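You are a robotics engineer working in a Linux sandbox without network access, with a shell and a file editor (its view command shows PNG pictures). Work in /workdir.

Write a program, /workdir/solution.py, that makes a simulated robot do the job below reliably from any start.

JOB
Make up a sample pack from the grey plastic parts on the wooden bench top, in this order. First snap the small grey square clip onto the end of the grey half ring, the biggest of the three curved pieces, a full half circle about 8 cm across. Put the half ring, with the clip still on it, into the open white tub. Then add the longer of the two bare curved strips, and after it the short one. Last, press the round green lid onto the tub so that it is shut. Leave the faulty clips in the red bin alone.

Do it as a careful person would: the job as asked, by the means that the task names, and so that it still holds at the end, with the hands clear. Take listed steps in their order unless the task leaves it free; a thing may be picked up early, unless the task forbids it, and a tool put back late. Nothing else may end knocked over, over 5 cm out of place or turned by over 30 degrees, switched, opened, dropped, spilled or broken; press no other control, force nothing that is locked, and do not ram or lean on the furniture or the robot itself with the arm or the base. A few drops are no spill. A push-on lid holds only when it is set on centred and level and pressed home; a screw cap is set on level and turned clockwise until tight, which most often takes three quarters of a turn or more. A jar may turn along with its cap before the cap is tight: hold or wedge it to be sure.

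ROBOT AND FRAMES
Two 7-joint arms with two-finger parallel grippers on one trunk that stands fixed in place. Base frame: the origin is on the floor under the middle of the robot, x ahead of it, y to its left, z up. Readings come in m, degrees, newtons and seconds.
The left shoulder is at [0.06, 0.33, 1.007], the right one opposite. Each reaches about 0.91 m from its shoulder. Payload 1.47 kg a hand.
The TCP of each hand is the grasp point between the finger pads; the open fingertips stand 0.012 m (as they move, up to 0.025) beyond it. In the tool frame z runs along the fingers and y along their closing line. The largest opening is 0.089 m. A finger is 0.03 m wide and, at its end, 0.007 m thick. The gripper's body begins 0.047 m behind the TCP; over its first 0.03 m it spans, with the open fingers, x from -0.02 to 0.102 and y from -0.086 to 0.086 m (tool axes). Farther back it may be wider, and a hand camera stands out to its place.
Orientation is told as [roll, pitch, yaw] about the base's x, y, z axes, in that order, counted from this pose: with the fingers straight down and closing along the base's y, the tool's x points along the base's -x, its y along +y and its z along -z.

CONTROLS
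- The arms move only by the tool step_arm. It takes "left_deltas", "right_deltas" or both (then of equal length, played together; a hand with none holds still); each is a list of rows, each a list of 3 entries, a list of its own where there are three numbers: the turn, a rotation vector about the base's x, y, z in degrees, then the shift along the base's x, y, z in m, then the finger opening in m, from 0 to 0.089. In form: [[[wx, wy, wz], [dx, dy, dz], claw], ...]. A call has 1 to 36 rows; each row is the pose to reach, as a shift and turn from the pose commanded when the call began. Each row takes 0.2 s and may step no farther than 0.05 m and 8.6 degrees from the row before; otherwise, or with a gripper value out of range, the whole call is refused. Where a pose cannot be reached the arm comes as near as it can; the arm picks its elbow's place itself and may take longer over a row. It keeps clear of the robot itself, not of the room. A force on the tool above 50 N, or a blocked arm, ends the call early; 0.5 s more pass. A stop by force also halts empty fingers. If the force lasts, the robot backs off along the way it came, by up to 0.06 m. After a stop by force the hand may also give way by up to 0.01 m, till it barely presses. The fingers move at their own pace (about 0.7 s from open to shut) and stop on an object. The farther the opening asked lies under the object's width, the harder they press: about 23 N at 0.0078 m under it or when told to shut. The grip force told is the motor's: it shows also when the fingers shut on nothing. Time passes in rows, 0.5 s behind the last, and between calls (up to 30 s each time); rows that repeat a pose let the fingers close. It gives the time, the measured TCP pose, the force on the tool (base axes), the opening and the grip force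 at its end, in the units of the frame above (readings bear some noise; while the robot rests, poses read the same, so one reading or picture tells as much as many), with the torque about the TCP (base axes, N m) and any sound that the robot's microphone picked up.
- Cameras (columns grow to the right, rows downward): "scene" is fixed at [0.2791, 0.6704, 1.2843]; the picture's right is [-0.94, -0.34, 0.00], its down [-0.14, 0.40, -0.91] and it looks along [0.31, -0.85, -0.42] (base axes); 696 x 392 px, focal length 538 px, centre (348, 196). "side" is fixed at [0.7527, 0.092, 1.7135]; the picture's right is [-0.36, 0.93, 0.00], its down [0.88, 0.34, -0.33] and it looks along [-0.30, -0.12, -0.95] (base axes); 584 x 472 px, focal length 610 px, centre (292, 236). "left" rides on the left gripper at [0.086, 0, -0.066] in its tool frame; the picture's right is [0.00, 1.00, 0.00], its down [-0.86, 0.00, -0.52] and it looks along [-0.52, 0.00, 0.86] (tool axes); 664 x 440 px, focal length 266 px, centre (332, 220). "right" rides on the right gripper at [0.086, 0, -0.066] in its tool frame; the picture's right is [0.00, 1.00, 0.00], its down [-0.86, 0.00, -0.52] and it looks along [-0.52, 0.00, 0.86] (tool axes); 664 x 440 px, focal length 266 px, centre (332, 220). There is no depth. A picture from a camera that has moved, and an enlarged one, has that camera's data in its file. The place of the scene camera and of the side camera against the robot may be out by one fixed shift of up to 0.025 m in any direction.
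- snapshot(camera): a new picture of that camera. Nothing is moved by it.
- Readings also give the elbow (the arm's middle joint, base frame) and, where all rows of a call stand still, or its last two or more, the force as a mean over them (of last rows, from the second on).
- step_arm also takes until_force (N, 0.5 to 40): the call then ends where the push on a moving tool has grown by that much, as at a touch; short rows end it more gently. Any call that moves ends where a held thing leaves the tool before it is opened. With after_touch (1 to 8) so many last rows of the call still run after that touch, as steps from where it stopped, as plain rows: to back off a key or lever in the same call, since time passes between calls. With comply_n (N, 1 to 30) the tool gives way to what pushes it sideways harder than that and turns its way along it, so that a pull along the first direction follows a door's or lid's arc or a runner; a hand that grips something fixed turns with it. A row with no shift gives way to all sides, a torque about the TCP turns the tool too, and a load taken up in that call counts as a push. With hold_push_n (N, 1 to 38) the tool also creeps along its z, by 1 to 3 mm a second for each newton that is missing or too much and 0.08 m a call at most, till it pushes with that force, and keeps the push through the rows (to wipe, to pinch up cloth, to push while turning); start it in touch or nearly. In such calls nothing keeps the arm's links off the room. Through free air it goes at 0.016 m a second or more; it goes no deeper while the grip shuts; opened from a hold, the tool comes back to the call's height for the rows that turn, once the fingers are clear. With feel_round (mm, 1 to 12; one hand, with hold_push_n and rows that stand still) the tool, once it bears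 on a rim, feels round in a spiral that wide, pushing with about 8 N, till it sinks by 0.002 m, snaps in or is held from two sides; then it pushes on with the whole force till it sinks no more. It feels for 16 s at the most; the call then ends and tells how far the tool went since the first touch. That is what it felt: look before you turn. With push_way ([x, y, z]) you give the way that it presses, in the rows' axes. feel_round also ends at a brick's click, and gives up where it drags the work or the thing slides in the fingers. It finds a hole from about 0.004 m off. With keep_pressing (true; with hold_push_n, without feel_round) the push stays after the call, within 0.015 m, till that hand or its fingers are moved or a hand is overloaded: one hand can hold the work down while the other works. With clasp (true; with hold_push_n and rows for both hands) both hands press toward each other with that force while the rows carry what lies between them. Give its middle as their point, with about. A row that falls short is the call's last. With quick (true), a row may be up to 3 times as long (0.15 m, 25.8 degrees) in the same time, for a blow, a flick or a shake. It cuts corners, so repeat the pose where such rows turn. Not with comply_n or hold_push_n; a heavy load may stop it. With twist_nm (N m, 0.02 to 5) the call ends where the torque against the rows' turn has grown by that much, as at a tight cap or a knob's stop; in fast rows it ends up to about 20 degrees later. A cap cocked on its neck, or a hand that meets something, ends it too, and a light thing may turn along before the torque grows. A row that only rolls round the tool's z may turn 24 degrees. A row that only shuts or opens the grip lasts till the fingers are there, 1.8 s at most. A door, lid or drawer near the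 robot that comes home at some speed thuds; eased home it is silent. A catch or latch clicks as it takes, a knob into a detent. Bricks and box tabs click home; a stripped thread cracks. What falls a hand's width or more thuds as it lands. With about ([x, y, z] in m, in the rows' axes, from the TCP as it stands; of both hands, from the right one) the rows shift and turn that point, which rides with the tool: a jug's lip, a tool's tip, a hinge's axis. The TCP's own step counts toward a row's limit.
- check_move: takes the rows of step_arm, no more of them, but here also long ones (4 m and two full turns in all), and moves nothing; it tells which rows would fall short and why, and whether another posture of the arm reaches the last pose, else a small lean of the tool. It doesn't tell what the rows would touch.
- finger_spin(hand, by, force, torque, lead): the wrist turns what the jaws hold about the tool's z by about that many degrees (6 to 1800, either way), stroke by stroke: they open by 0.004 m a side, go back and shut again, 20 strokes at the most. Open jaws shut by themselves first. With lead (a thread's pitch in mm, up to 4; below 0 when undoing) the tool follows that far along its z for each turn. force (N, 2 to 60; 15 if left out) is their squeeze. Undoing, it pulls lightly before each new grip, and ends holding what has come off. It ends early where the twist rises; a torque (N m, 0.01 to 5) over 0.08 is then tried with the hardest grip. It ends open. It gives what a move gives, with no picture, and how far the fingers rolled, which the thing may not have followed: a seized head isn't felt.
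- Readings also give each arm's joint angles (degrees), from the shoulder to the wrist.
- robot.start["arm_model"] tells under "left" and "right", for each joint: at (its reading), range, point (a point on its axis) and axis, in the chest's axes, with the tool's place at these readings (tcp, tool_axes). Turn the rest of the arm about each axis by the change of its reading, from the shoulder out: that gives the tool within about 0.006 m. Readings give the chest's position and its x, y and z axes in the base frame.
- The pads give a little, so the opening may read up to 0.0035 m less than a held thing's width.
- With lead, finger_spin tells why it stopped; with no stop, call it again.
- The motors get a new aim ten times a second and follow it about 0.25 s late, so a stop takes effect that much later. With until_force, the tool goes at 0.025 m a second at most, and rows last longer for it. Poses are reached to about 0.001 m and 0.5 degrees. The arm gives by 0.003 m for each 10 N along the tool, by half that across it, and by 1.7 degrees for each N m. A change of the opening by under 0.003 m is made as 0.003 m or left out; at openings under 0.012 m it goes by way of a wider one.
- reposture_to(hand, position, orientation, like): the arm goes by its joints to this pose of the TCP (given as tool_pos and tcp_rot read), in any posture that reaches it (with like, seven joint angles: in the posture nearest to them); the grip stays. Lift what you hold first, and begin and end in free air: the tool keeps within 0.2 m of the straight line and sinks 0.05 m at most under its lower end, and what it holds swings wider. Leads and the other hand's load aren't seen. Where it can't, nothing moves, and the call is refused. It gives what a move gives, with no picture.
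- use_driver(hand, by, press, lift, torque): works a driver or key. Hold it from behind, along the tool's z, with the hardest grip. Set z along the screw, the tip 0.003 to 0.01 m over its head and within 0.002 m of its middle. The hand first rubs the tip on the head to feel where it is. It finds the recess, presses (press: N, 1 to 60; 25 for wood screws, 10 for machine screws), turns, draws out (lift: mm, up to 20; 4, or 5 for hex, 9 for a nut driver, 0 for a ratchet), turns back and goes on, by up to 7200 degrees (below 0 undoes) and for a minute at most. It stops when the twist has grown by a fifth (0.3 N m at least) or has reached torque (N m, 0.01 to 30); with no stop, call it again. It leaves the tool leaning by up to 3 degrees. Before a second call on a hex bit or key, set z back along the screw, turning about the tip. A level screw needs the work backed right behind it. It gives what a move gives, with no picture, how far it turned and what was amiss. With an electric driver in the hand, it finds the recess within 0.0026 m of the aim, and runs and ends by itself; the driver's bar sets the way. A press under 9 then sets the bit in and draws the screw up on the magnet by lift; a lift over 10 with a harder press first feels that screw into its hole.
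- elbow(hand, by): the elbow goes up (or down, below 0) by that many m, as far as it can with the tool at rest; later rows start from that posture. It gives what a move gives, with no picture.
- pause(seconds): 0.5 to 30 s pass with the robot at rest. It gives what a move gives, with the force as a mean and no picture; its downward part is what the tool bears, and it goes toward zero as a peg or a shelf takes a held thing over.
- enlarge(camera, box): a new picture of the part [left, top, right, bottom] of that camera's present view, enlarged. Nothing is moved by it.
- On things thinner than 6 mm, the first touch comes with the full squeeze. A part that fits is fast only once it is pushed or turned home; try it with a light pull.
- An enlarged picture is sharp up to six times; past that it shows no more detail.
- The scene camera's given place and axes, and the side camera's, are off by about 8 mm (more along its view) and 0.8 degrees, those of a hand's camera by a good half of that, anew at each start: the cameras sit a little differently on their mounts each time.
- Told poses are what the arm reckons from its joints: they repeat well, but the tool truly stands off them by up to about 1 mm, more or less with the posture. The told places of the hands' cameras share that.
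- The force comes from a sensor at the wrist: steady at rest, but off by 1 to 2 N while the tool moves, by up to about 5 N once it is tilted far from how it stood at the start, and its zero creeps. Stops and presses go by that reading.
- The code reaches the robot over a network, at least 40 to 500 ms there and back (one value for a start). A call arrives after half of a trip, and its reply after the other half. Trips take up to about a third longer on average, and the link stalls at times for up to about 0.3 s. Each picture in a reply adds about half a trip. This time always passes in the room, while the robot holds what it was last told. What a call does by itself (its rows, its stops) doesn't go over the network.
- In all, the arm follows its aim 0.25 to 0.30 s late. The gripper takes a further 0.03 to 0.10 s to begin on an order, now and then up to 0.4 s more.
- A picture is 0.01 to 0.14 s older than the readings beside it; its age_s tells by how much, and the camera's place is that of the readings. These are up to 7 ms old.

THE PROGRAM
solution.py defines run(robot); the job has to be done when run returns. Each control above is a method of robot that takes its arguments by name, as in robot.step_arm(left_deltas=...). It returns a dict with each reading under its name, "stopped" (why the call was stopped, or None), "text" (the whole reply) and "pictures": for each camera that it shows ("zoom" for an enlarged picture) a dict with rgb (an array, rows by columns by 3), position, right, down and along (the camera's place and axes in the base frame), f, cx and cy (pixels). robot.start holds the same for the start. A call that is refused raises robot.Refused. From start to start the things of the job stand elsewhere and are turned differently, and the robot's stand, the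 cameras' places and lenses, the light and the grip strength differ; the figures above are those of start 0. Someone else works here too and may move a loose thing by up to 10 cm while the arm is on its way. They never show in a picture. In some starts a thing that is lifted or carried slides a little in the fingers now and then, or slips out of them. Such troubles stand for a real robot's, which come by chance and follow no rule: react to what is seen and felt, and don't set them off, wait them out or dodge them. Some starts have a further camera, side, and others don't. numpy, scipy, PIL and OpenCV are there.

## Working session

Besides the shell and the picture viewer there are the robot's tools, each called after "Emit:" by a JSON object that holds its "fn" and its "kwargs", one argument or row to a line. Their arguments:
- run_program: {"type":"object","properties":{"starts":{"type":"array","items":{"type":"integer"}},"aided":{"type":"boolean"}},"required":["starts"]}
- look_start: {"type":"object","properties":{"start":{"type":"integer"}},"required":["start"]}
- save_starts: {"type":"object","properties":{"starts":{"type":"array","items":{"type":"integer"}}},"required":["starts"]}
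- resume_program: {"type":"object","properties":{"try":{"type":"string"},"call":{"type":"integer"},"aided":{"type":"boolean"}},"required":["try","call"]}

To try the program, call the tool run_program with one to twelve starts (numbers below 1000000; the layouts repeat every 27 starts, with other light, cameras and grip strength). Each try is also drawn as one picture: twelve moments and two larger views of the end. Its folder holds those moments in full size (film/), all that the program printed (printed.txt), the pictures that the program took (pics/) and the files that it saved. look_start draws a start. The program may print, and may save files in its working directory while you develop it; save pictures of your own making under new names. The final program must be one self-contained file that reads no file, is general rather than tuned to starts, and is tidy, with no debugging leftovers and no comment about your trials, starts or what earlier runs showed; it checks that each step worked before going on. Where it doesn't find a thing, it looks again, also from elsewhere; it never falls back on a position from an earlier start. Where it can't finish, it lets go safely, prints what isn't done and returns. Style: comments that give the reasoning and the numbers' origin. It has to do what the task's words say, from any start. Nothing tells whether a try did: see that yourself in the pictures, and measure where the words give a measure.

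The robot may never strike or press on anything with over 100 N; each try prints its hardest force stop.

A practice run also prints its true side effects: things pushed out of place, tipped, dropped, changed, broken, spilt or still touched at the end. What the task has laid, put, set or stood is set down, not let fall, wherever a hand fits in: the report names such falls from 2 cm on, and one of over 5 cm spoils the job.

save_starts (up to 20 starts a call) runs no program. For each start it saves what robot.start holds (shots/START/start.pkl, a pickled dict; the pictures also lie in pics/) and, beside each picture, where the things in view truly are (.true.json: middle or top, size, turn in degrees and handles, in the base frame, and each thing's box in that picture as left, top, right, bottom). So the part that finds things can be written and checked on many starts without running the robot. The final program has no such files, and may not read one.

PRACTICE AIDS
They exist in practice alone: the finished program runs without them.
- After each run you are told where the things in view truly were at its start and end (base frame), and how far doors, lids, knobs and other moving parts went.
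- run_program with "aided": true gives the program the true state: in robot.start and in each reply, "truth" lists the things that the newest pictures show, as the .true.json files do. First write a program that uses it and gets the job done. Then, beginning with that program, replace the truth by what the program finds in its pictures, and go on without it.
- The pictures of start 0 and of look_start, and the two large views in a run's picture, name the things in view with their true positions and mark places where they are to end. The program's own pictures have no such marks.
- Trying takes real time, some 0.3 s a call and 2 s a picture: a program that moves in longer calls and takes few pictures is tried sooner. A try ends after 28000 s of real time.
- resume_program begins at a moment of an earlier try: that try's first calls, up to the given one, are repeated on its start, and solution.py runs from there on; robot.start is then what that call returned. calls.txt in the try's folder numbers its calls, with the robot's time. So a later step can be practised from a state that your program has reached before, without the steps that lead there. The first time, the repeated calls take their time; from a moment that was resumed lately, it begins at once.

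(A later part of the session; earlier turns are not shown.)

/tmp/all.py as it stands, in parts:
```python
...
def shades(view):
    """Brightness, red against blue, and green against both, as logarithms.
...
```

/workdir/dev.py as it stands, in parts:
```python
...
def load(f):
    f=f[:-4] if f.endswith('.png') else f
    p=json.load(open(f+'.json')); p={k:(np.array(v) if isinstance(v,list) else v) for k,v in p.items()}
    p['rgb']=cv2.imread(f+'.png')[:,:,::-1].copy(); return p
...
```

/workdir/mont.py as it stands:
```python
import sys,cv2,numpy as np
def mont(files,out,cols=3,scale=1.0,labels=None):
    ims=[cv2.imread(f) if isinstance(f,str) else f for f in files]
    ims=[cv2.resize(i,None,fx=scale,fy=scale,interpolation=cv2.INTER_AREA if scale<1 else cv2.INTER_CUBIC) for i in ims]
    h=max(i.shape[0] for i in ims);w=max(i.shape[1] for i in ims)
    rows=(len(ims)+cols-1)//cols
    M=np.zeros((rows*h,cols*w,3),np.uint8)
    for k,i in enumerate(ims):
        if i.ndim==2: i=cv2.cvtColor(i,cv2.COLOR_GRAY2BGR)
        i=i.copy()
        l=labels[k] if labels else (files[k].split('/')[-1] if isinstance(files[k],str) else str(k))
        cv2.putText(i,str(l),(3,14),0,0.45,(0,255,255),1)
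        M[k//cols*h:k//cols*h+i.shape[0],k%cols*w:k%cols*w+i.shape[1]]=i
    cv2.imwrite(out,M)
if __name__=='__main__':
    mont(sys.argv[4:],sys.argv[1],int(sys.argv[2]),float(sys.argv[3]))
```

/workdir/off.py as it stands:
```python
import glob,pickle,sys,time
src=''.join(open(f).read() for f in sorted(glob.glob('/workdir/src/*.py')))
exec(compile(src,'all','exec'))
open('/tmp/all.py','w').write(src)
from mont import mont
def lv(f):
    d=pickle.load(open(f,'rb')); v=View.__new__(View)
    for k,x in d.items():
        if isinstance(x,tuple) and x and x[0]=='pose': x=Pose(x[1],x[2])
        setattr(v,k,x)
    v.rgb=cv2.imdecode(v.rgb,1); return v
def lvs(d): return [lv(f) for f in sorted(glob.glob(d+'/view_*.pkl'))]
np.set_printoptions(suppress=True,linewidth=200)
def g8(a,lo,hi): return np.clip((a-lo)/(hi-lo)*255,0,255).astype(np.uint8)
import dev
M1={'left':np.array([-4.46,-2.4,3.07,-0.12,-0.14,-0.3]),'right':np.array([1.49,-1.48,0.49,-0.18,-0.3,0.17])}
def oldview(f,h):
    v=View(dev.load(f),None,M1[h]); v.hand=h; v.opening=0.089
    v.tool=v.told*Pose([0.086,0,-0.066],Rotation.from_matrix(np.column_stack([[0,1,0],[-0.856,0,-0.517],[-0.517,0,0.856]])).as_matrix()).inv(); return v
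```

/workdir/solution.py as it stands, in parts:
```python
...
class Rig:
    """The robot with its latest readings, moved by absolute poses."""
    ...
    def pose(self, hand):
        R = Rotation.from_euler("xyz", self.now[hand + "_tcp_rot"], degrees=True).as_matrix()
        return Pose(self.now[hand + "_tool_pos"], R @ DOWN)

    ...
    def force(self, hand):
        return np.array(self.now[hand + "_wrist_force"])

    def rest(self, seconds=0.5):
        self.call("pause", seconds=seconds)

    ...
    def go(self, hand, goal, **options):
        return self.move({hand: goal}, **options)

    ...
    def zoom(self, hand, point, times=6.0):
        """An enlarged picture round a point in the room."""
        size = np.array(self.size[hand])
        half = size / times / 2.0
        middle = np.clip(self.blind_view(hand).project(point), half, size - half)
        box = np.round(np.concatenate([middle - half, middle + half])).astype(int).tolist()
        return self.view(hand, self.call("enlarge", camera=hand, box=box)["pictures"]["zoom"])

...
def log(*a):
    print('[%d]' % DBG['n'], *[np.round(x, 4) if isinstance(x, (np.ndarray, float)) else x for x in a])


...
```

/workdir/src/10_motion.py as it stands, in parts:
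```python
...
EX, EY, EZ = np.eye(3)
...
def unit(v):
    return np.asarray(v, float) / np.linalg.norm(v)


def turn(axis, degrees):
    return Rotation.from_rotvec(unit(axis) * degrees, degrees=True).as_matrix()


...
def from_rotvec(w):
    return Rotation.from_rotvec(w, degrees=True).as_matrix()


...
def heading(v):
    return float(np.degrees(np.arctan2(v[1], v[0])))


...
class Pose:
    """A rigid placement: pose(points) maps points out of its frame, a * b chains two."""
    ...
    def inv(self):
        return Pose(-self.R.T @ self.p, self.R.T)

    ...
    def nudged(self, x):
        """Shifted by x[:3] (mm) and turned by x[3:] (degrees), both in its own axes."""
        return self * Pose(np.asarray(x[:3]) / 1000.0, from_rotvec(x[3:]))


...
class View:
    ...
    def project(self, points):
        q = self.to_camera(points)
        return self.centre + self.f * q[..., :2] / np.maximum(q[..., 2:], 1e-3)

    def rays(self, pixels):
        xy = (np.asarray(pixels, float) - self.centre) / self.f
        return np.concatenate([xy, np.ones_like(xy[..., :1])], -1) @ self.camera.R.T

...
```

Emit:
{"fn": "run_program", "kwargs": {
  "starts": [1]
}}

```text
start 1: the program ran to its end; ended at 33 s after 28 calls; force stops 0; side effects: half ring is still touched; clip is still touched; picture: runs/010_start1/film.png
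truly, at the start (base frame, m): half ring middle [0.662, 0.145, 0.824], turned -103.0 degrees; packing tub middle [0.842, -0.281, 0.858], turned -58.0 degrees; long curved strip middle [0.647, 0.215, 0.824], turned -168.0 degrees; short curved strip middle [0.556, 0.021, 0.824], turned -154.0 degrees; tub lid middle [0.54, -0.22, 0.824], turned 180.0 degrees; rubber stamp middle [0.518, 0.34, 0.859], turned -85.0 degrees; gauge block middle [0.548, -0.37, 0.83], turned -90.0 degrees; grey clip middle [0.63, -0.047, 0.822], turned 180.0 degrees
truly, at the end (base frame, m): half ring middle [0.537, 0.059, 0.88], turned -90.0 degrees; packing tub middle [0.842, -0.281, 0.858], turned -58.0 degrees; long curved strip middle [0.647, 0.215, 0.824], turned -168.0 degrees; short curved strip middle [0.556, 0.021, 0.824], turned -154.0 degrees; grey clip middle [0.571, 0.029, 0.9], turned -90.0 degrees; tub lid middle [0.54, -0.22, 0.824], turned 180.0 degrees; blue sorting bin middle [0.848, -0.03, 0.857], turned -90.0 degrees; yellow sorting bin middle [0.848, 0.1, 0.857], turned -90.0 degrees; rubber stamp middle [0.518, 0.34, 0.859], turned -85.0 degrees; half-moulded clip middle [0.831, 0.221, 0.826], turned -80.0 degrees; red reject bin middle [0.848, 0.23, 0.857], turned -90.0 degrees; gauge block middle [0.548, -0.37, 0.83], turned -90.0 degrees; ink pad middle [0.548, 0.46, 0.828], turned -90.0 degrees; bottom second parts cabinet drawer middle [0.963, -0.022, 1.149], slid to 0.0 (shut 0.0, open 0.125)
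truly, parts that move: left packing bench drawer slides from 0 (shut) to 365 (open) mm: 0 at the start, 0 to 0 on the way, 0 at the end; desk lamp switch slides from 0 (shut) to 2 (open) mm: -0 at the start, -0 to -0 on the way, -0 at the end; right packing bench drawer slides from 0 (shut) to 365 (open) mm: 0 at the start, 0 to 0 on the way, 0 at the end; red peak marker slides from 0 (shut) to 25 (open) mm: 0 at the start, 0 to 0 on the way, 0 at the end; bottom second parts cabinet drawer slides from 0 (shut) to 125 (open) mm: 0 at the start, 0 to 0 on the way, 0 at the end; bottom third parts cabinet drawer slides from 0 (shut) to 125 (open) mm: 0 at the start, 0 to 0 on the way, 0 at the end; bottom left parts cabinet drawer slides from 0 (shut) to 125 (open) mm: 0 at the start, 0 to 0 on the way, 0 at the end
.0053/27 q[10, 25, 1, 92, 0, 62, -110]  
   #12 t15 step_  r [0.6301, -0.0577, 0.8851] [0.2, 0.2, -89.9] F[-0.3, 0.0, 0.2] op0.0260/0 q[23, 35, 2, 80, -1, 63, -63]  
   #13 t16 step_  r [0.6293, -0.0589, 0.8527] [-0.4, -0.2, -89.9] F[-0.3, 0.4, 0.1] op0.0260/0 q[23, 38, 2, 82, -2, 60, -63]  
   #15 t18 step_ {'until_force': 3} r [0.6306, -0.0572, 0.8464] [0.1, -0.3, -89.9] F[0.1, 0.4, 0.5] op0.0260/0 q[23, 38, 2, 82, -2, 58, -63] STOP stopped in row 6 (right hand): the force on the tool changed by as much as was asked; the commanded pose now l 
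   #16 t20 step_  r [0.6305, -0.0581, 0.8464] [0.1, -0.3, -90.0] F[0.1, 0.0, 0.6] op0.0144/28 q[23, 38, 2, 82, -2, 58, -63]  
   #17 t21 pause {'seconds': 0.5} l [0.637, 0.2099, 0.9161] [-0.3, -0.2, 57.1] F[-0.1, 0.1, 0.0] op0.0053/26 q[10, 25, 1, 92, 0, 62, -110] | r [0.6305, -0.058, 0.8464] [0.1, -0.3, -89.9] F[0.1, 0.1, 0.6] op0.0144/28 q[23, 38, 2, 82, -2, 58, -63]  
[17] right [ 0.0181 -0.0005  0.0242] [-1.798991e+02 -1.574000e-01  4.708000e-01]
   #19 t23 step_  r [0.6297, -0.1178, 0.917] [0.1, -0.3, -90.0] F[0.0, 0.2, 0.4] op0.0144/28 q[18, 29, 2, 85, -1, 65, -68]  
[20] [0.5293 0.0518 0.9101] [[ 8.100e-01 -5.864e-01  2.000e-04]
 [-4.171e-01 -5.765e-01 -7.026e-01]
 [ 4.122e-01  5.691e-01 -7.115e-01]] [0.618  0.0132 0.9175] [[-1.     -0.0018  0.0052]
 [ 0.0025  0.7059  0.7083]
 [-0.0049  0.7083 -0.7059]] -20.4378 -162.2862
   #21 t26 repos {'hand': 'left', 'position': [0.5293075431341385, 0.11175304014070211, 0.9400667650126927], 'orientation': [38.65179473455007, 24.34041143506292, 152.75574216751627], 'like': [5.456412792261998, 25.0, 0.0, 90.0, 0.0, 60.0, -22.917441637327443]} l [0.5288, 0.1114, 0.9401] [38.7, 24.2, 152.6] F[-0.3, 0.3, 0.4] op0.0053/27 q[-32, 10, 44, 121, 48, 52, -56]  
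   #22 t28 repos {'hand': 'right', 'position': [0.6180000000000001, -0.04679378605318069, 0.947500892834367], 'orientation': [45.10061087046618, -0.28284188677852423, -0.1414232589234298], 'like': [11.016083814639615, 25.0, 0.0, 90.0, 0.0, 60.0, -160.0]} r [0.6181, -0.0466, 0.9479] [44.9, -0.3, 0.0] F[0.1, -0.1, 0.1] op0.0144/28 q[-35, 42, 64, 101, 8, 42, -169]  
   #23 t30 step_  l [0.5294, 0.0523, 0.9101] [38.7, 24.5, 152.9] F[-0.4, 0.4, 0.4] op0.0053/27 q[-25, 17, 46, 121, 48, 41, -53] | r [0.6177, 0.0133, 0.9169] [45.4, -0.3, -0.2] F[0.1, 0.0, -0.1] op0.0144/28 q[-27, 49, 63, 99, 0, 35, -162]  
   #26 t32 step_  r [0.5812, 0.013, 0.9166] [45.4, -0.3, -0.2] F[0.2, 0.1, 0.7] op0.0144/28 q[-34, 48, 68, 108, -2, 31, -159]
```

```bash
cd /workdir; ls runs/010_start1/pics; head -14 runs/010_start1/printed.txt | cut -c1-330; python mont.py v/a.png 3 0.75 $(ls runs/010_start1/pics/*.png | grep -v 000_)
```

```text
000_left.json
000_left.png
000_right.json
000_right.png
000_scene.json
000_scene.png
000_side.json
000_side.png
006_zoom.json
006_zoom.png
011_zoom.json
011_zoom.png
013_zoom.json
013_zoom.png
017_zoom.json
017_zoom.png
021_zoom.json
021_zoom.png
024_zoom.json
024_zoom.png
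029_left.json
029_left.png
030_right.json
030_right.png
032_zoom.json
032_zoom.png
033_zoom.json
033_zoom.png
   #1 t2 repos {'hand': 'left', 'position': [0.6366198335807919, 0.17985492023361047, 0.9251999999999999], 'orientation': [0.0, 0.0, 57.0], 'like': [14.59505545227589, 25.0, 0.0, 90.0, 0.0, 60.0, -108.40494454772409]} l [0.6369, 0.1803, 0.9247] [0.0, 0.3, 57.0] F[0.1, 0.0, -0.3] op0.0888/0 q[13, 26, 1, 88, 0, 65, -108]  
   #2 t4 repos {'hand': 'right', 'position': [0.63, -0.138, 0.9251999999999999], 'orientation': [0.0, 0.0, -89.99999999999999], 'like': [18.615692007331038, 25.0, 0.0, 90.0, 0.0, 60.0, -71.384307992669]} r [0.6306, -0.1381, 0.9245] [-0.2, 0.1, -90.1] F[0.6, 0.0, -0.6] op0.0888/0 q[17, 27, 1, 86, 0, 65, -71]  
   #3 t5 step_  l [0.6365, 0.1494, 0.8849] [0.2, 0.0, 57.1] F[0.0, 0.1, 0.2] op0.0199/0 q[15, 30, 1, 89, -1, 60, -104]  
   #4 t6 step_  l [0.6366, 0.1506, 0.8532] [0.2, 0.0, 57.1] F[0.0, 0.3, 0.1] op0.0199/0 q[15, 32, 2, 91, -1, 56, -104]  
   #6 t9 step_ {'until_force': 3} l [0.6371, 0.1496, 0.8461] [0.2, 0.0, 57.1] F[-0.5, 0.3, 0.9] op0.0196/0 q[15, 33, 2, 91, -1, 55, -104] STOP stopped in row 7 (left hand): the force on the tool changed by as much as was asked; the commanded pose now li 
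   #7 t10 step_  l [0.6367, 0.1497, 0.8459] [-0.3, -0.2, 57.1] F[0.2, 0.0, 0.4] op0.0053/26 q[15, 32, 2, 92, -1, 54, -104]  
   #8 t12 pause {'seconds': 0.5} l [0.6368, 0.1496, 0.846] [-0.3, -0.2, 57.1] F[0.1, 0.1, -0.1] op0.0053/26 q[15, 32, 2, 92, -1, 54, -104] | r [0.6301, -0.138, 0.9253] [-0.1, 0.2, -90.0] F[-0.1, 0.4, 0.2] op0.0888/0 q[17, 27, 1, 86, 0, 65, -71]  
[8] left [ 0.0197 -0.0039  0.0225] [ 1.709082e+02 -5.536750e+01 -1.533000e-01]
   #10 t13 step_  l [0.6369, 0.2106, 0.916] [-0.3, -0.2, 57.2] F[-0.1, 0.3, -0.2] op0.0053/27 q[10, 25, 1, 92, 0, 62, -110]  
   #12 t15 step_  r [0.6301, -0.0577, 0.8851] [0.2, 0.2, -89.9] F[-0.3, 0.0, 0.2] op0.0260/0 q[23, 35, 2, 80, -1, 63, -63]  
   #13 t16 step_  r [0.6293, -0.0589, 0.8527] [-0.4, -0.2, -89.9] F[-0.3, 0.4, 0.1] op0.0260/0 q[23, 38, 2, 82, -2, 60, -63]  
   #15 t18 step_ {'until_force': 3} r [0.6306, -0.0572, 0.8464] [0.1, -0.3, -89.9] F[0.1, 0.4, 0.5] op0.0260/0 q[23, 38, 2, 82, -2, 58, -63] STOP stopped in row 6 (right hand): the force on the tool changed by as much as was asked; the commanded pose now l 
   #16 t20 step_  r [0.6305, -0.0581, 0.8464] [0.1, -0.3, -90.0] F[0.1, 0.0, 0.6] op0.0144/28 q[23, 38, 2, 82, -2, 58, -63]  
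   #17 t21 pause {'seconds': 0.5} l [0.637, 0.2099, 0.9161] [-0.3, -0.2, 57.1] F[-0.1, 0.1, 0.0] op0.0053/26 q[10, 25, 1, 92, 0, 62, -110] | r [0.6305, -0.058, 0.8464] [0.1, -0.3, -89.9] F[0.1, 0.1, 0.6] op0.0144/28 q[23, 38, 2, 82, -2, 58, -63]  
```

View /workdir/v/a.png

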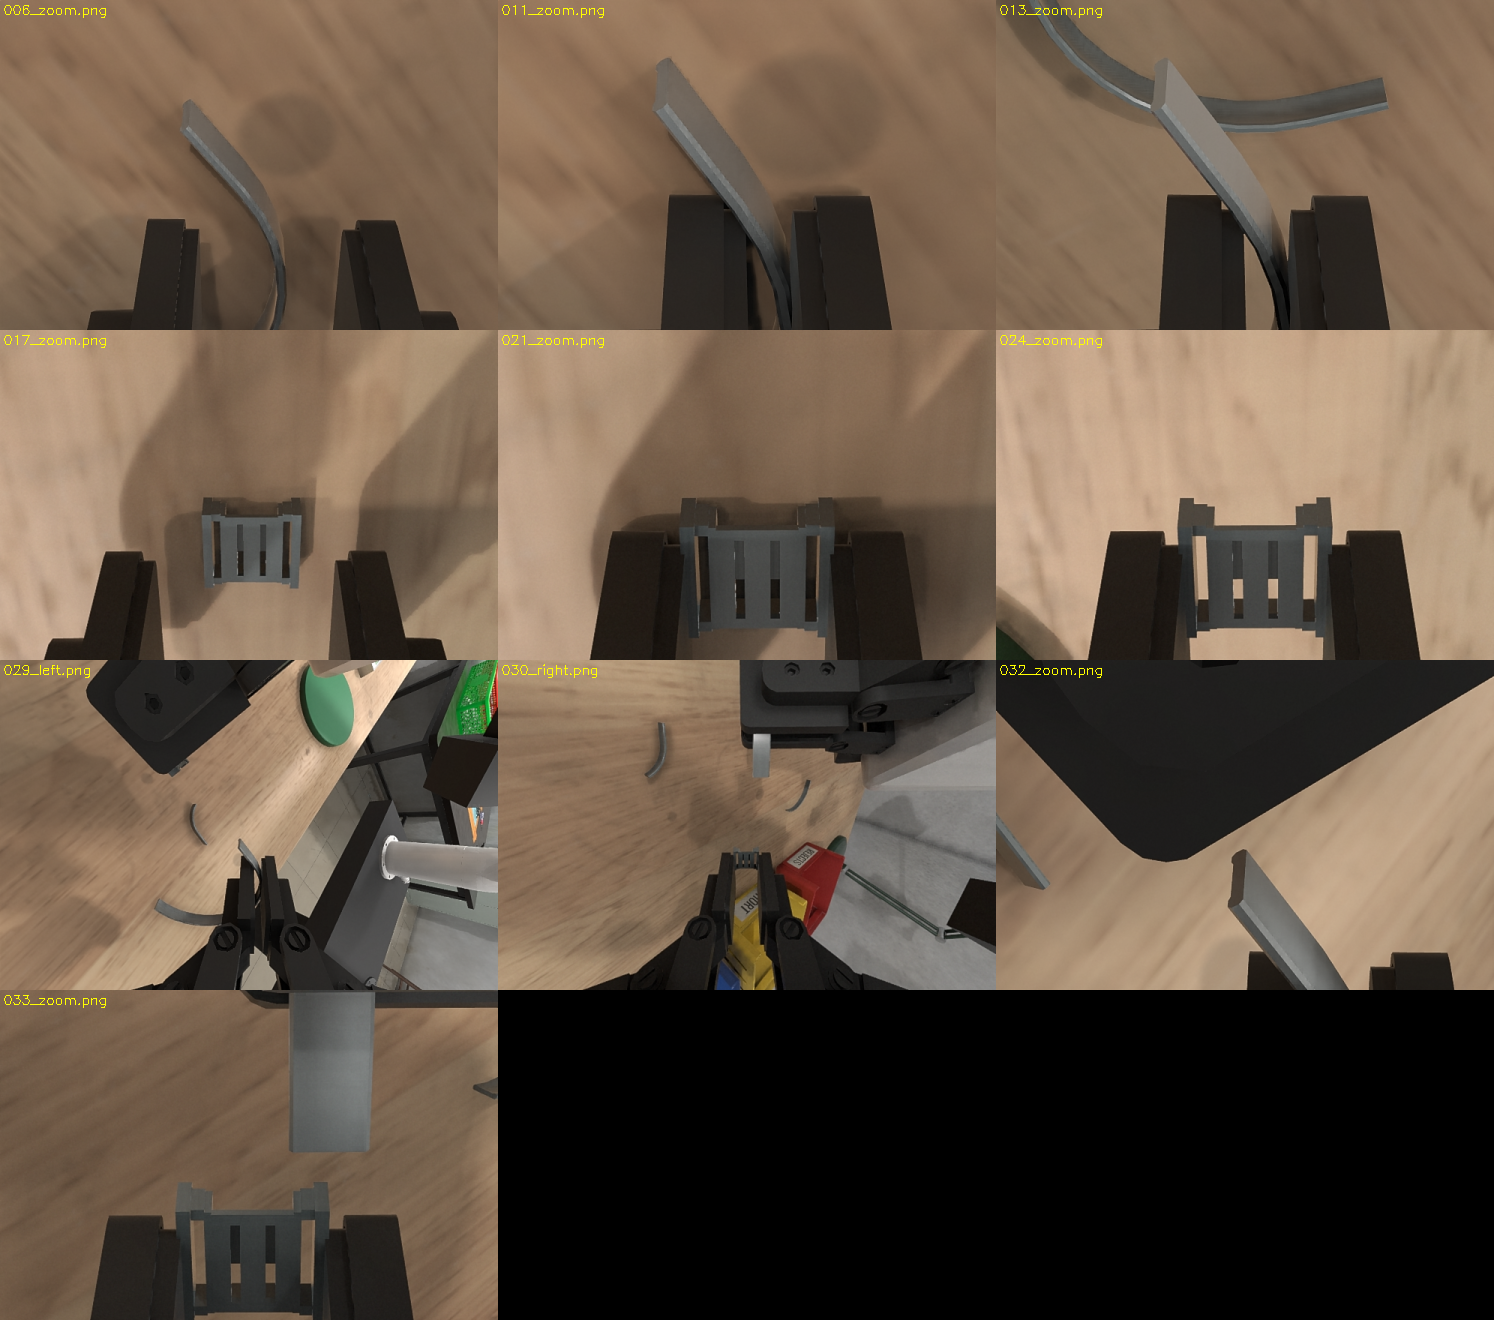

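```bash
cd /workdir; cat > t3.py <<'E'
from off import *
V=lvs('runs/010_start1')
def line(R,arc,tail,n=60):
    a=np.radians(np.linspace(0,arc,n)); t=np.linspace(tail,0,10,endpoint=False)
    return np.r_[np.c_[t,0*t],np.c_[-R*np.sin(a),R*(1-np.cos(a))]]
L=line(0.0335,180,0.0125)
ring=Pose([0.6295,0.131,0.82+0.0035],turn(EZ,-87))
held=Pose([0.0197,-0.0039,0.0225],from_rotvec([170.908,-55.3675,-0.153]))
ims=[]
for k in (0,1,2):
    v=V[k]; im=np.ascontiguousarray((255*(v.rgb[:,:,::-1]/255.)**0.6).astype(np.uint8))
    P=ring if k<2 else v.tool*held
    for z,c in ((-0.0035,(0,0,255)),(0.0035,(0,255,0))):
        uv=v.project(P(np.c_[L,np.full(len(L),z)]))
        cv2.polylines(im,[np.int32(uv*16)],False,c,1,cv2.LINE_AA,4)
    ims.append(im)
ims.append(np.ascontiguousarray((255*(V[7].rgb[:,:,::-1]/255.)**0.5).astype(np.uint8))[0:220,200:532].repeat(2,0).repeat(2,1))
mont(ims,'v/a.png',2,1)
E
python t3.py
```

```text
(no output)
```

View /workdir/v/a.png

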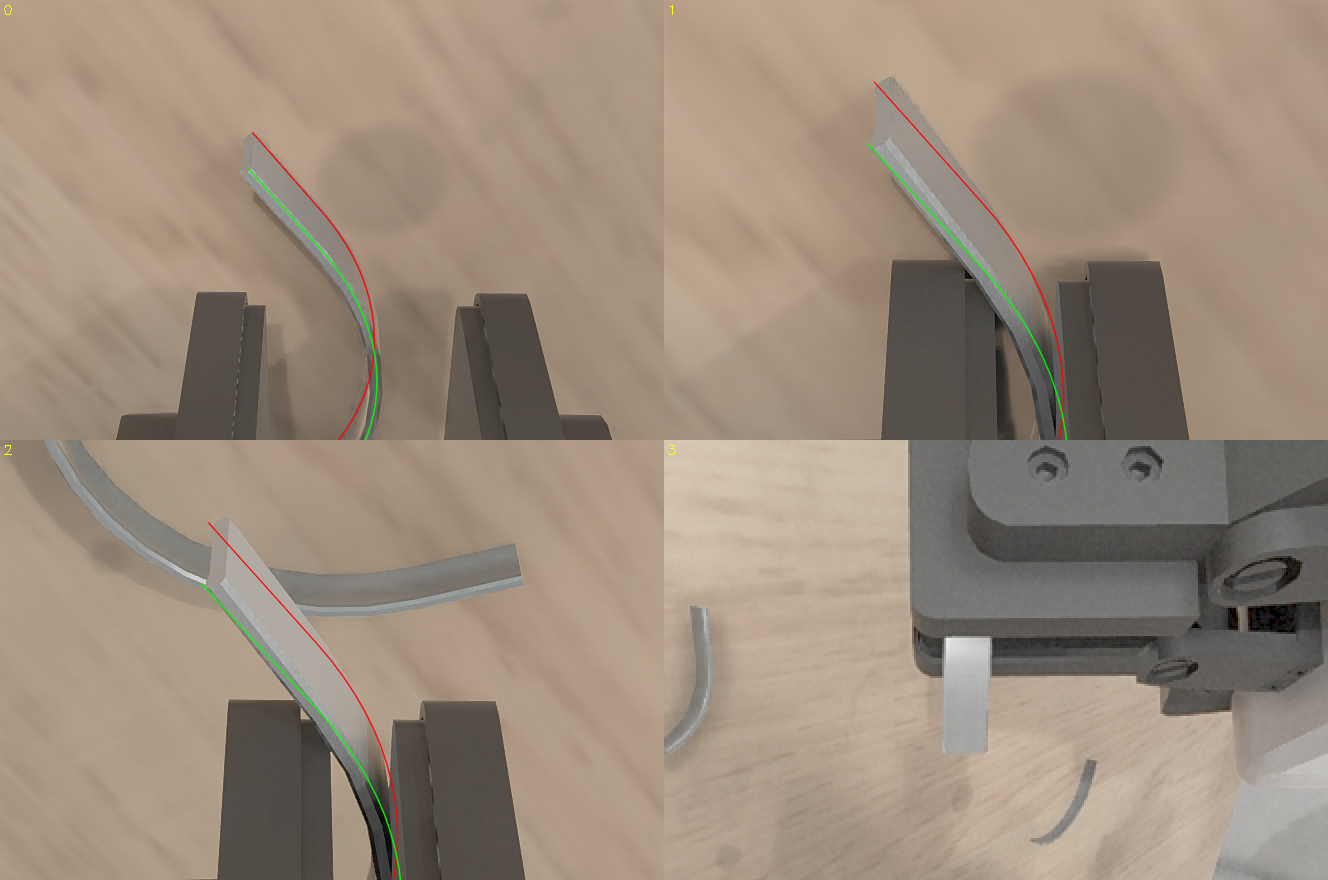

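```bash
cd /workdir; cat > t3.py <<'E'
from off import *
V=lvs('runs/010_start1')
def gm(v,g=0.6): return np.ascontiguousarray((255*(v.rgb[:,:,::-1]/255.)**g).astype(np.uint8))
a=cv2.resize(gm(V[5])[200:430,220:470],None,fx=3,fy=3,interpolation=cv2.INTER_CUBIC)
b=cv2.resize(gm(V[9])[200:430,220:470],None,fx=3,fy=3,interpolation=cv2.INTER_CUBIC)
c=cv2.resize(gm(V[8])[210:440,250:500],None,fx=3,fy=3,interpolation=cv2.INTER_CUBIC)
d=cv2.resize(gm(V[2])[50:280,150:400],None,fx=3,fy=3,interpolation=cv2.INTER_CUBIC)
mont([a,b,c,d],'v/a.png',2,1)
E
python t3.py
```

```text
(no output)
```

View /workdir/v/a.png

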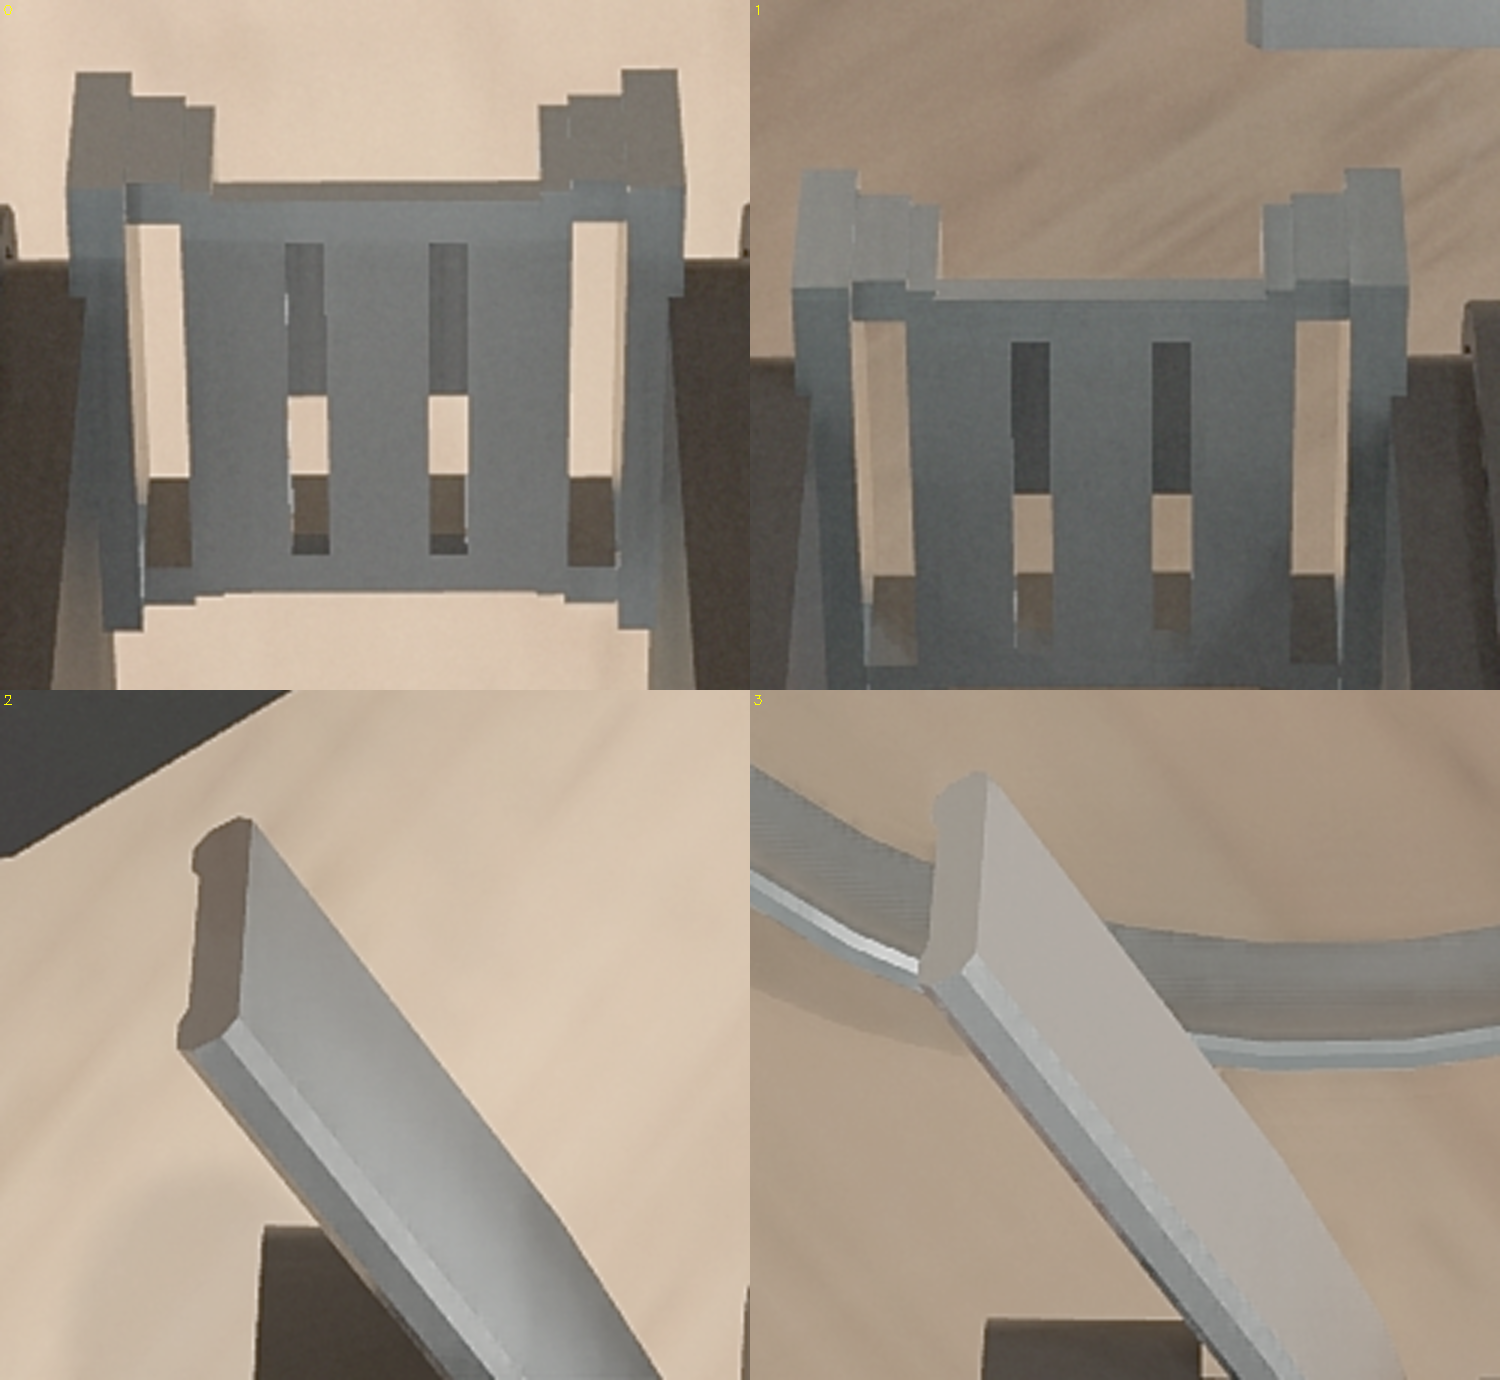

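```bash
cd /workdir; cat > t3.py <<'E'
from off import *
V=lvs('runs/010_start1')
v=V[5]
def px(p): return (np.array(p,float)+0.5)/3-0.5+[220,200]
held=Pose([0.0181,-0.0005,0.0242],from_rotvec([-179.9,0,0]))
obs=[((76,73),(0,1,-1,0)),((677,70),(0,-1,-1,0)),((67,187),(0,1,1,0)),((686,187),(0,-1,1,0)),((131,73),(0,1,-1,1)),((622,70),(0,-1,-1,1)),((143,630),(1,1,1,1)),((619,629),(1,-1,1,1))]
print(v.project((v.tool*held)([0,0.007,0])),px((76,73)))
def model(x):
    return np.array([[-a*x[6],b*(7.15-d*x[8]),c*x[7]/2] for _,(a,b,c,d) in obs])/1000
def res(x):
    P=v.tool*held.nudged(x[:6]); return np.r_[(v.project(P(model(x)))-px([o[0] for o in obs])).ravel(),x[3:5]*1]
r=least_squares(res,[0,0,0,0,0,0,14,4.3,1.35]); print(r.x.round(2),r.fun.round(2))
P=v.tool*held.nudged(r.x[:6]); 
def on(p,axis,val):
    c=P.inv()(v.camera.p); d=P.R.T@v.rays(px(p)); return (1000*(c+d*(val/1000-c[axis])/d[axis])).round(2)
for n,p in dict(w1b=(185,97),w2b=(214,106),w2b_r=(540,106),w1b_r=(568,96),plate_lo=(214,183),plate_hi=(214,201),w1top=(183,183),w2top=(210,191),slot_o=(181,223),slot_i0=(286,243),slot_i1=(323,243),sl_end=(292,554),o_end=(147,568),back=(226,594),back2=(196,597),back3=(196,604),botback=(288,395),endwall_b=(290,475),endwall2=(292,535),o_endwall_b=(147,478)).items():
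    print(n,[list(map(float,on(p,2,z))) for z in (-2.15,-1.7,0,1.0,1.7,2.15)])
E
python t3.py
```

```text
[218.96633562 237.48950915] [245. 224.]
[-0.56 -1.84 -0.08 -0.08 -0.06 -0.02 13.88  4.33  1.3 ] [ 0.32 -0.09 -0.04  0.11 -0.33  0.39  0.01 -0.43  0.15 -0.16  0.12  0.18 -0.12  0.12 -0.1  -0.12 -0.08 -0.06]
w1b [[-0.73, 4.59, -2.15], [-0.38, 4.57, -1.7], [0.95, 4.46, 0.0], [1.73, 4.4, 1.0], [2.27, 4.36, 1.7], [2.63, 4.33, 2.15]]
w2b [[-1.01, 3.91, -2.15], [-0.65, 3.88, -1.7], [0.68, 3.79, 0.0], [1.46, 3.74, 1.0], [2.01, 3.7, 1.7], [2.36, 3.67, 2.15]]
w2b_r [[-1.05, -3.9, -2.15], [-0.69, -3.88, -1.7], [0.64, -3.83, 0.0], [1.42, -3.8, 1.0], [1.97, -3.78, 1.7], [2.33, -3.76, 2.15]]
w1b_r [[-0.75, -4.56, -2.15], [-0.4, -4.55, -1.7], [0.93, -4.48, 0.0], [1.71, -4.44, 1.0], [2.26, -4.41, 1.7], [2.61, -4.4, 2.15]]
plate_lo [[-3.36, 3.97, -2.15], [-2.99, 3.94, -1.7], [-1.62, 3.85, 0.0], [-0.81, 3.8, 1.0], [-0.24, 3.76, 1.7], [0.12, 3.73, 2.15]]
plate_hi [[-3.92, 3.98, -2.15], [-3.55, 3.96, -1.7], [-2.16, 3.86, 0.0], [-1.35, 3.81, 1.0], [-0.77, 3.77, 1.7], [-0.41, 3.75, 2.15]]
w1top [[-3.35, 4.72, -2.15], [-2.99, 4.69, -1.7], [-1.61, 4.58, 0.0], [-0.8, 4.52, 1.0], [-0.24, 4.48, 1.7], [0.13, 4.45, 2.15]]
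w2top [[-3.61, 4.07, -2.15], [-3.24, 4.05, -1.7], [-1.86, 3.95, 0.0], [-1.05, 3.9, 1.0], [-0.48, 3.86, 1.7], [-0.11, 3.83, 2.15]]
slot_o [[-4.6, 4.8, -2.15], [-4.23, 4.78, -1.7], [-2.83, 4.67, 0.0], [-2.0, 4.6, 1.0], [-1.43, 4.56, 1.7], [-1.06, 4.53, 2.15]]
slot_i0 [[-5.24, 2.26, -2.15], [-4.86, 2.24, -1.7], [-3.45, 2.18, 0.0], [-2.62, 2.15, 1.0], [-2.04, 2.12, 1.7], [-1.66, 2.1, 2.15]]
slot_i1 [[-5.24, 1.36, -2.15], [-4.87, 1.35, -1.7], [-3.45, 1.3, 0.0], [-2.62, 1.27, 1.0], [-2.04, 1.26, 1.7], [-1.67, 1.24, 2.15]]
sl_end [[-15.45, 2.29, -2.15], [-15.02, 2.28, -1.7], [-13.42, 2.21, 0.0], [-12.48, 2.18, 1.0], [-11.81, 2.15, 1.7], [-11.39, 2.14, 2.15]]
o_end [[-15.91, 6.01, -2.15], [-15.48, 5.97, -1.7], [-13.87, 5.84, 0.0], [-12.92, 5.76, 1.0], [-12.26, 5.71, 1.7], [-11.83, 5.68, 2.15]]
back [[-16.82, 4.01, -2.15], [-16.39, 3.99, -1.7], [-14.76, 3.89, 0.0], [-13.8, 3.84, 1.0], [-13.13, 3.8, 1.7], [-12.7, 3.77, 2.15]]
back2 [[-16.92, 4.78, -2.15], [-16.49, 4.75, -1.7], [-14.86, 4.65, 0.0], [-13.9, 4.58, 1.0], [-13.23, 4.54, 1.7], [-12.79, 4.51, 2.15]]
back3 [[-17.16, 4.79, -2.15], [-16.73, 4.76, -1.7], [-15.09, 4.65, 0.0], [-14.13, 4.59, 1.0], [-13.46, 4.54, 1.7], [-13.03, 4.52, 2.15]]
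botback [[-10.11, 2.3, -2.15], [-9.71, 2.28, -1.7], [-8.21, 2.22, 0.0], [-7.33, 2.18, 1.0], [-6.71, 2.16, 1.7], [-6.31, 2.14, 2.15]]
endwall_b [[-12.76, 2.3, -2.15], [-12.35, 2.28, -1.7], [-10.8, 2.22, 0.0], [-9.89, 2.18, 1.0], [-9.25, 2.16, 1.7], [-8.84, 2.14, 2.15]]
endwall2 [[-14.8, 2.28, -2.15], [-14.37, 2.26, -1.7], [-12.78, 2.2, 0.0], [-11.85, 2.17, 1.0], [-11.19, 2.14, 1.7], [-10.77, 2.12, 2.15]]
o_endwall_b [[-12.85, 5.91, -2.15], [-12.44, 5.87, -1.7], [-10.88, 5.74, 0.0], [-9.97, 5.67, 1.0], [-9.33, 5.61, 1.7], [-8.92, 5.58, 2.15]]
```

```bash
cd /workdir; cat > t3.py <<'E'
from off import *
V=lvs('runs/010_start1')
v=V[9]; w=V[8]
g=cv2.GaussianBlur(shades(v)[...,1],(0,0),0.5)
print([ (x,round(float(g[205,x]),2)) for x in list(range(383,392))+list(range(489,499))]); print([(y,round(float(g[y,440]),2)) for y in range(210,220)])
def tri(pairs):
    A=np.zeros((3,3));b=np.zeros(3)
    for v,p in pairs:
        d=unit(v.rays(np.array(p,float)));M=np.eye(3)-np.outer(d,d);A+=M;b+=M@v.camera.p
    X=np.linalg.solve(A,b); return X,[np.linalg.norm(np.cross(unit(v.rays(np.array(p,float))),X-v.camera.p))*1e3 for v,p in pairs]
pw=lambda p:(np.array(p,float)+0.5)/3-0.5+[250,210]
X,e=tri([(v,(439,214)),(w,pw((216,243)))])
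clip=v.tool*Pose([0.0181,-0.0005,0.0242],from_rotvec([-179.9,0,0])).nudged([-0.56,-1.84,-0.08,0,0,0])
print(X,e,clip.inv()(X)*1e3, clip.p, w.tool.inv()(X)*1e3)
E
python t3.py
```

```text
[(383, 0.4), (384, 0.33), (385, 0.24), (386, 0.16), (387, 0.11), (388, 0.09), (389, 0.07), (390, 0.04), (391, 0.01), (489, -0.01), (490, 0.01), (491, 0.05), (492, 0.14), (493, 0.26), (494, 0.36), (495, 0.4), (496, 0.41), (497, 0.41), (498, 0.41)]
[(210, -0.02), (211, -0.02), (212, -0.02), (213, -0.01), (214, 0.04), (215, 0.12), (216, 0.23), (217, 0.32), (218, 0.37), (219, 0.39)]
[0.5590024  0.03378902 0.90595078] [np.float64(0.054049510906509085), np.float64(0.05404951090645083)] [ 4.78549059 -5.69958364  2.1506974 ] [0.56380827 0.03129188 0.90041186] [29.89089441 -9.10055936 16.14708599]
```

```bash
cd /workdir; cat >> t3.py <<'E'
def onz(v,p,z):
    c=v.tool.inv()(v.camera.p); d=v.tool.R.T@v.rays(p); return 1000*(c+d*(z/1000-c[2])/d[2])
for z in (12.65,):
  A=np.array([onz(w,pw(p),z) for p in [(205,350),(470,680)]]); print(A,heading(A[0]-A[1]))
  A=np.array([onz(w,pw(p),z+6.6) for p in [(253,130),(560,525)]]); print(A,heading(A[0]-A[1]))
w=V[2];pw=lambda p:(np.array(p,float)+0.5)/3-0.5+[150,50]
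A=np.array([onz(w,pw(p),19) for p in [(200,295),(450,610)]]); print(A,heading(A[0]-A[1]))
A=np.array([onz(w,pw(p),25.6) for p in [(245,90),(530,470)]]); print(A,heading(A[0]-A[1]))
E
python t3.py | tail -8
```

```text
[[29.96790368 -9.14932232 12.65      ]
 [21.57316414 -3.97716017 12.65      ]] -31.638029655349136
[[30.54254459 -8.47108242 19.25      ]
 [20.14329536 -2.03229038 19.25      ]] -31.76410657599358
[[ 29.49484852 -10.31391535  19.        ]
 [ 20.98449368  -5.01687565  19.        ]] -31.899079797803005
[[30.30680762 -9.61315934 25.6       ]
 [19.71107388 -3.16670421 25.6       ]] -31.31637350089587
```

```bash
cd /workdir; cat > e2.py <<'E'
M1={'left':np.array([-4.46,-2.4,3.07,-0.12,-0.14,-0.3]),'right':np.array([1.49,-1.48,0.49,-0.18,-0.3,0.17])}
def run(robot):
    robot.start.setdefault('arm_model',pickle.load(open('/workdir/shots/1/start.pkl','rb'))['arm_model'])
    st=pickle.load(open('/workdir/shots/1/start.pkl','rb'))
    class Rb:
        start=st
        def __getattr__(s,k): return getattr(robot,k)
    rig = Rig(Rb()); rig.mount=M1; rig.claw={'left':0,'right':0}; rig.rest()
    held=Pose([0.0181,-0.0005,0.0242],from_rotvec([-179.9,0,0])).nudged([-0.56,-1.84,-0.08,0,0,0])
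    C=rig.pose('right')*held
    C=C.nudged([4.8,-5.7,1.5,0,0,0]).nudged([0,0,0,0,4.3,0])
    log(C.R)
    rig.go('right',C.nudged([-3,0,0,0,0,0])*held.inv(),hold=3)
    rig.zoom('right',C.p); rig.zoom('left',C.p)
    for d,f in ((1,3),(4,4),(8,6),(14,10),(14,20),(16,30)):
        rig.go('right',C.nudged([d,0,0,0,0,0])*held.inv(),step=0.001,until_force=f)
        log(d,C.inv()((rig.pose('right')*held).p)*1e3,C.R.T@rig.force('right'),rig.sounds)
        rig.zoom('right',C.p)
        if rig.sounds: break
    rig.zoom('left',C.p)
E
cat src/*.py e2.py > solution.py
```

```text
(no output)
```

Emit:
{"fn": "resume_program", "kwargs": {
  "try": "010_start1",
  "call": 28
}}

```text
start 1: the program ran to its end; ended at 50 s after 17 calls; force stops 0; side effects: half ring is still touched; clip is still touched; picture: runs/011_start1/film.png
truly, at the start (base frame, m): half ring middle [0.662, 0.145, 0.824], turned -103.0 degrees; packing tub middle [0.842, -0.281, 0.858], turned -58.0 degrees; long curved strip middle [0.647, 0.215, 0.824], turned -168.0 degrees; short curved strip middle [0.556, 0.021, 0.824], turned -154.0 degrees; tub lid middle [0.54, -0.22, 0.824], turned 180.0 degrees; rubber stamp middle [0.518, 0.34, 0.859], turned -85.0 degrees; gauge block middle [0.548, -0.37, 0.83], turned -90.0 degrees; grey clip middle [0.63, -0.047, 0.822], turned 180.0 degrees
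truly, at the end (base frame, m): half ring middle [0.526, 0.057, 0.876], turned -78.0 degrees; packing tub middle [0.842, -0.281, 0.858], turned -58.0 degrees; long curved strip middle [0.647, 0.215, 0.824], turned -168.0 degrees; short curved strip middle [0.556, 0.021, 0.824], turned -154.0 degrees; grey clip middle [0.551, 0.033, 0.907], turned -90.0 degrees; tub lid middle [0.54, -0.22, 0.824], turned 180.0 degrees; rubber stamp middle [0.518, 0.34, 0.859], turned -85.0 degrees; blue sorting bin middle [0.848, -0.03, 0.857], turned -90.0 degrees; yellow sorting bin middle [0.848, 0.1, 0.857], turned -90.0 degrees; half-moulded clip middle [0.831, 0.221, 0.826], turned -80.0 degrees; red reject bin middle [0.848, 0.23, 0.857], turned -90.0 degrees; gauge block middle [0.548, -0.37, 0.83], turned -90.0 degrees; ink pad middle [0.548, 0.46, 0.828], turned -90.0 degrees
truly, parts that move: left packing bench drawer slides from 0 (shut) to 365 (open) mm: 0 at the start, 0 to 0 on the way, 0 at the end; desk lamp switch slides from 0 (shut) to 2 (open) mm: -0 at the start, -0 to -0 on the way, -0 at the end; right packing bench drawer slides from 0 (shut) to 365 (open) mm: 0 at the start, 0 to 0 on the way, 0 at the end; red peak marker slides from 0 (shut) to 25 (open) mm: 0 at the start, 0 to 0 on the way, 0 at the end; bottom second parts cabinet drawer slides from 0 (shut) to 125 (open) mm: 0 at the start, 0 to 0 on the way, 0 at the end; bottom third parts cabinet drawer slides from 0 (shut) to 125 (open) mm: 0 at the start, 0 to 0 on the way, 0 at the end; bottom left parts cabinet drawer slides from 0 (shut) to 125 (open) mm: 0 at the start, 0 to 0 on the way, 0 at the end
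   #1 t34 pause {'seconds': 0.5} l [0.5294, 0.0526, 0.9099] [38.7, 24.5, 152.9] F[-0.4, 0.3, 0.3] op0.0053/26 q[-25, 17, 46, 121, 48, 41, -53] | r [0.5817, 0.0127, 0.9167] [45.4, -0.3, -0.2] F[0.2, 0.0, 0.5] op0.0144/28 q[-34, 48, 68, 108, -2, 31, -159]  
[1] [[-0.9967  0.0013 -0.0811]
 [ 0.0568 -0.7034 -0.7085]
 [-0.058  -0.7108  0.701 ]]
   #2 t36 step_  r [0.5779, 0.0146, 0.9236] [45.3, -3.4, -3.5] F[-0.1, 0.4, 0.4] op0.0144/28 q[-35, 44, 69, 113, -2, 24, -157]  
   #5 t38 step_ {'until_force': 3} r [0.5746, 0.015, 0.9219] [45.8, -3.4, -3.0] F[0.3, 0.0, 0.2] op0.0144/28 q[-36, 45, 70, 113, -2, 24, -158]  
[5] 1 [ 0.522   0.3149 -0.5994] [-0.3106 -0.1418  0.1159] []
   #7 t40 step_ {'until_force': 4} r [0.5722, 0.0144, 0.9228] [45.3, -3.1, -3.7] F[3.2, 0.2, 0.5] op0.0144/28 q[-36, 44, 70, 114, -2, 23, -157]  
[7] 4 [2.689  0.1076 0.5503] [-3.2071 -0.492  -0.0508] []
   #9 t42 step_ {'until_force': 6} r [0.5702, 0.0137, 0.9226] [45.3, -3.8, -3.4] F[6.5, -0.2, 0.1] op0.0144/28 q[-36, 44, 70, 115, -2, 22, -157]  
[9] 8 [4.5523 0.9491 0.9841] [-6.4957  0.0778 -0.3155] []
   #11 t45 step_ {'until_force': 10} r [0.566, 0.0118, 0.922] [45.7, -3.9, -4.2] F[13.4, -1.7, -1.6] op0.0144/28 q[-37, 43, 71, 117, -2, 21, -157]  
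[11] 14 [8.3806 2.4103 2.0669] [-13.3596   2.35    -1.0042] []
   #13 t47 step_ {'until_force': 20} r [0.5648, 0.0132, 0.9217] [45.3, -3.1, -3.7] F[17.9, -4.2, -2.4] op0.0144/28 q[-37, 43, 71, 116, -2, 22, -156]  
[13] 14 [10.0603  1.7242  1.2297] [-17.9403   4.6829  -0.1588] []
   #15 t50 step_ {'until_force': 30} r [0.56, 0.0163, 0.924] [45.8, -3.5, -3.4] F[19.2, -2.4, -0.1] op0.0144/28 q[-38, 44, 72, 117, -2, 21, -157]  
[15] 16 [14.8703 -2.1648  1.0271] [-19.2672   1.7836   0.0728] []
```

```bash
cd /workdir; python mont.py v/a.png 3 0.75 $(ls runs/011_start1/pics/*zoom.png)
```

```text
(no output)
```

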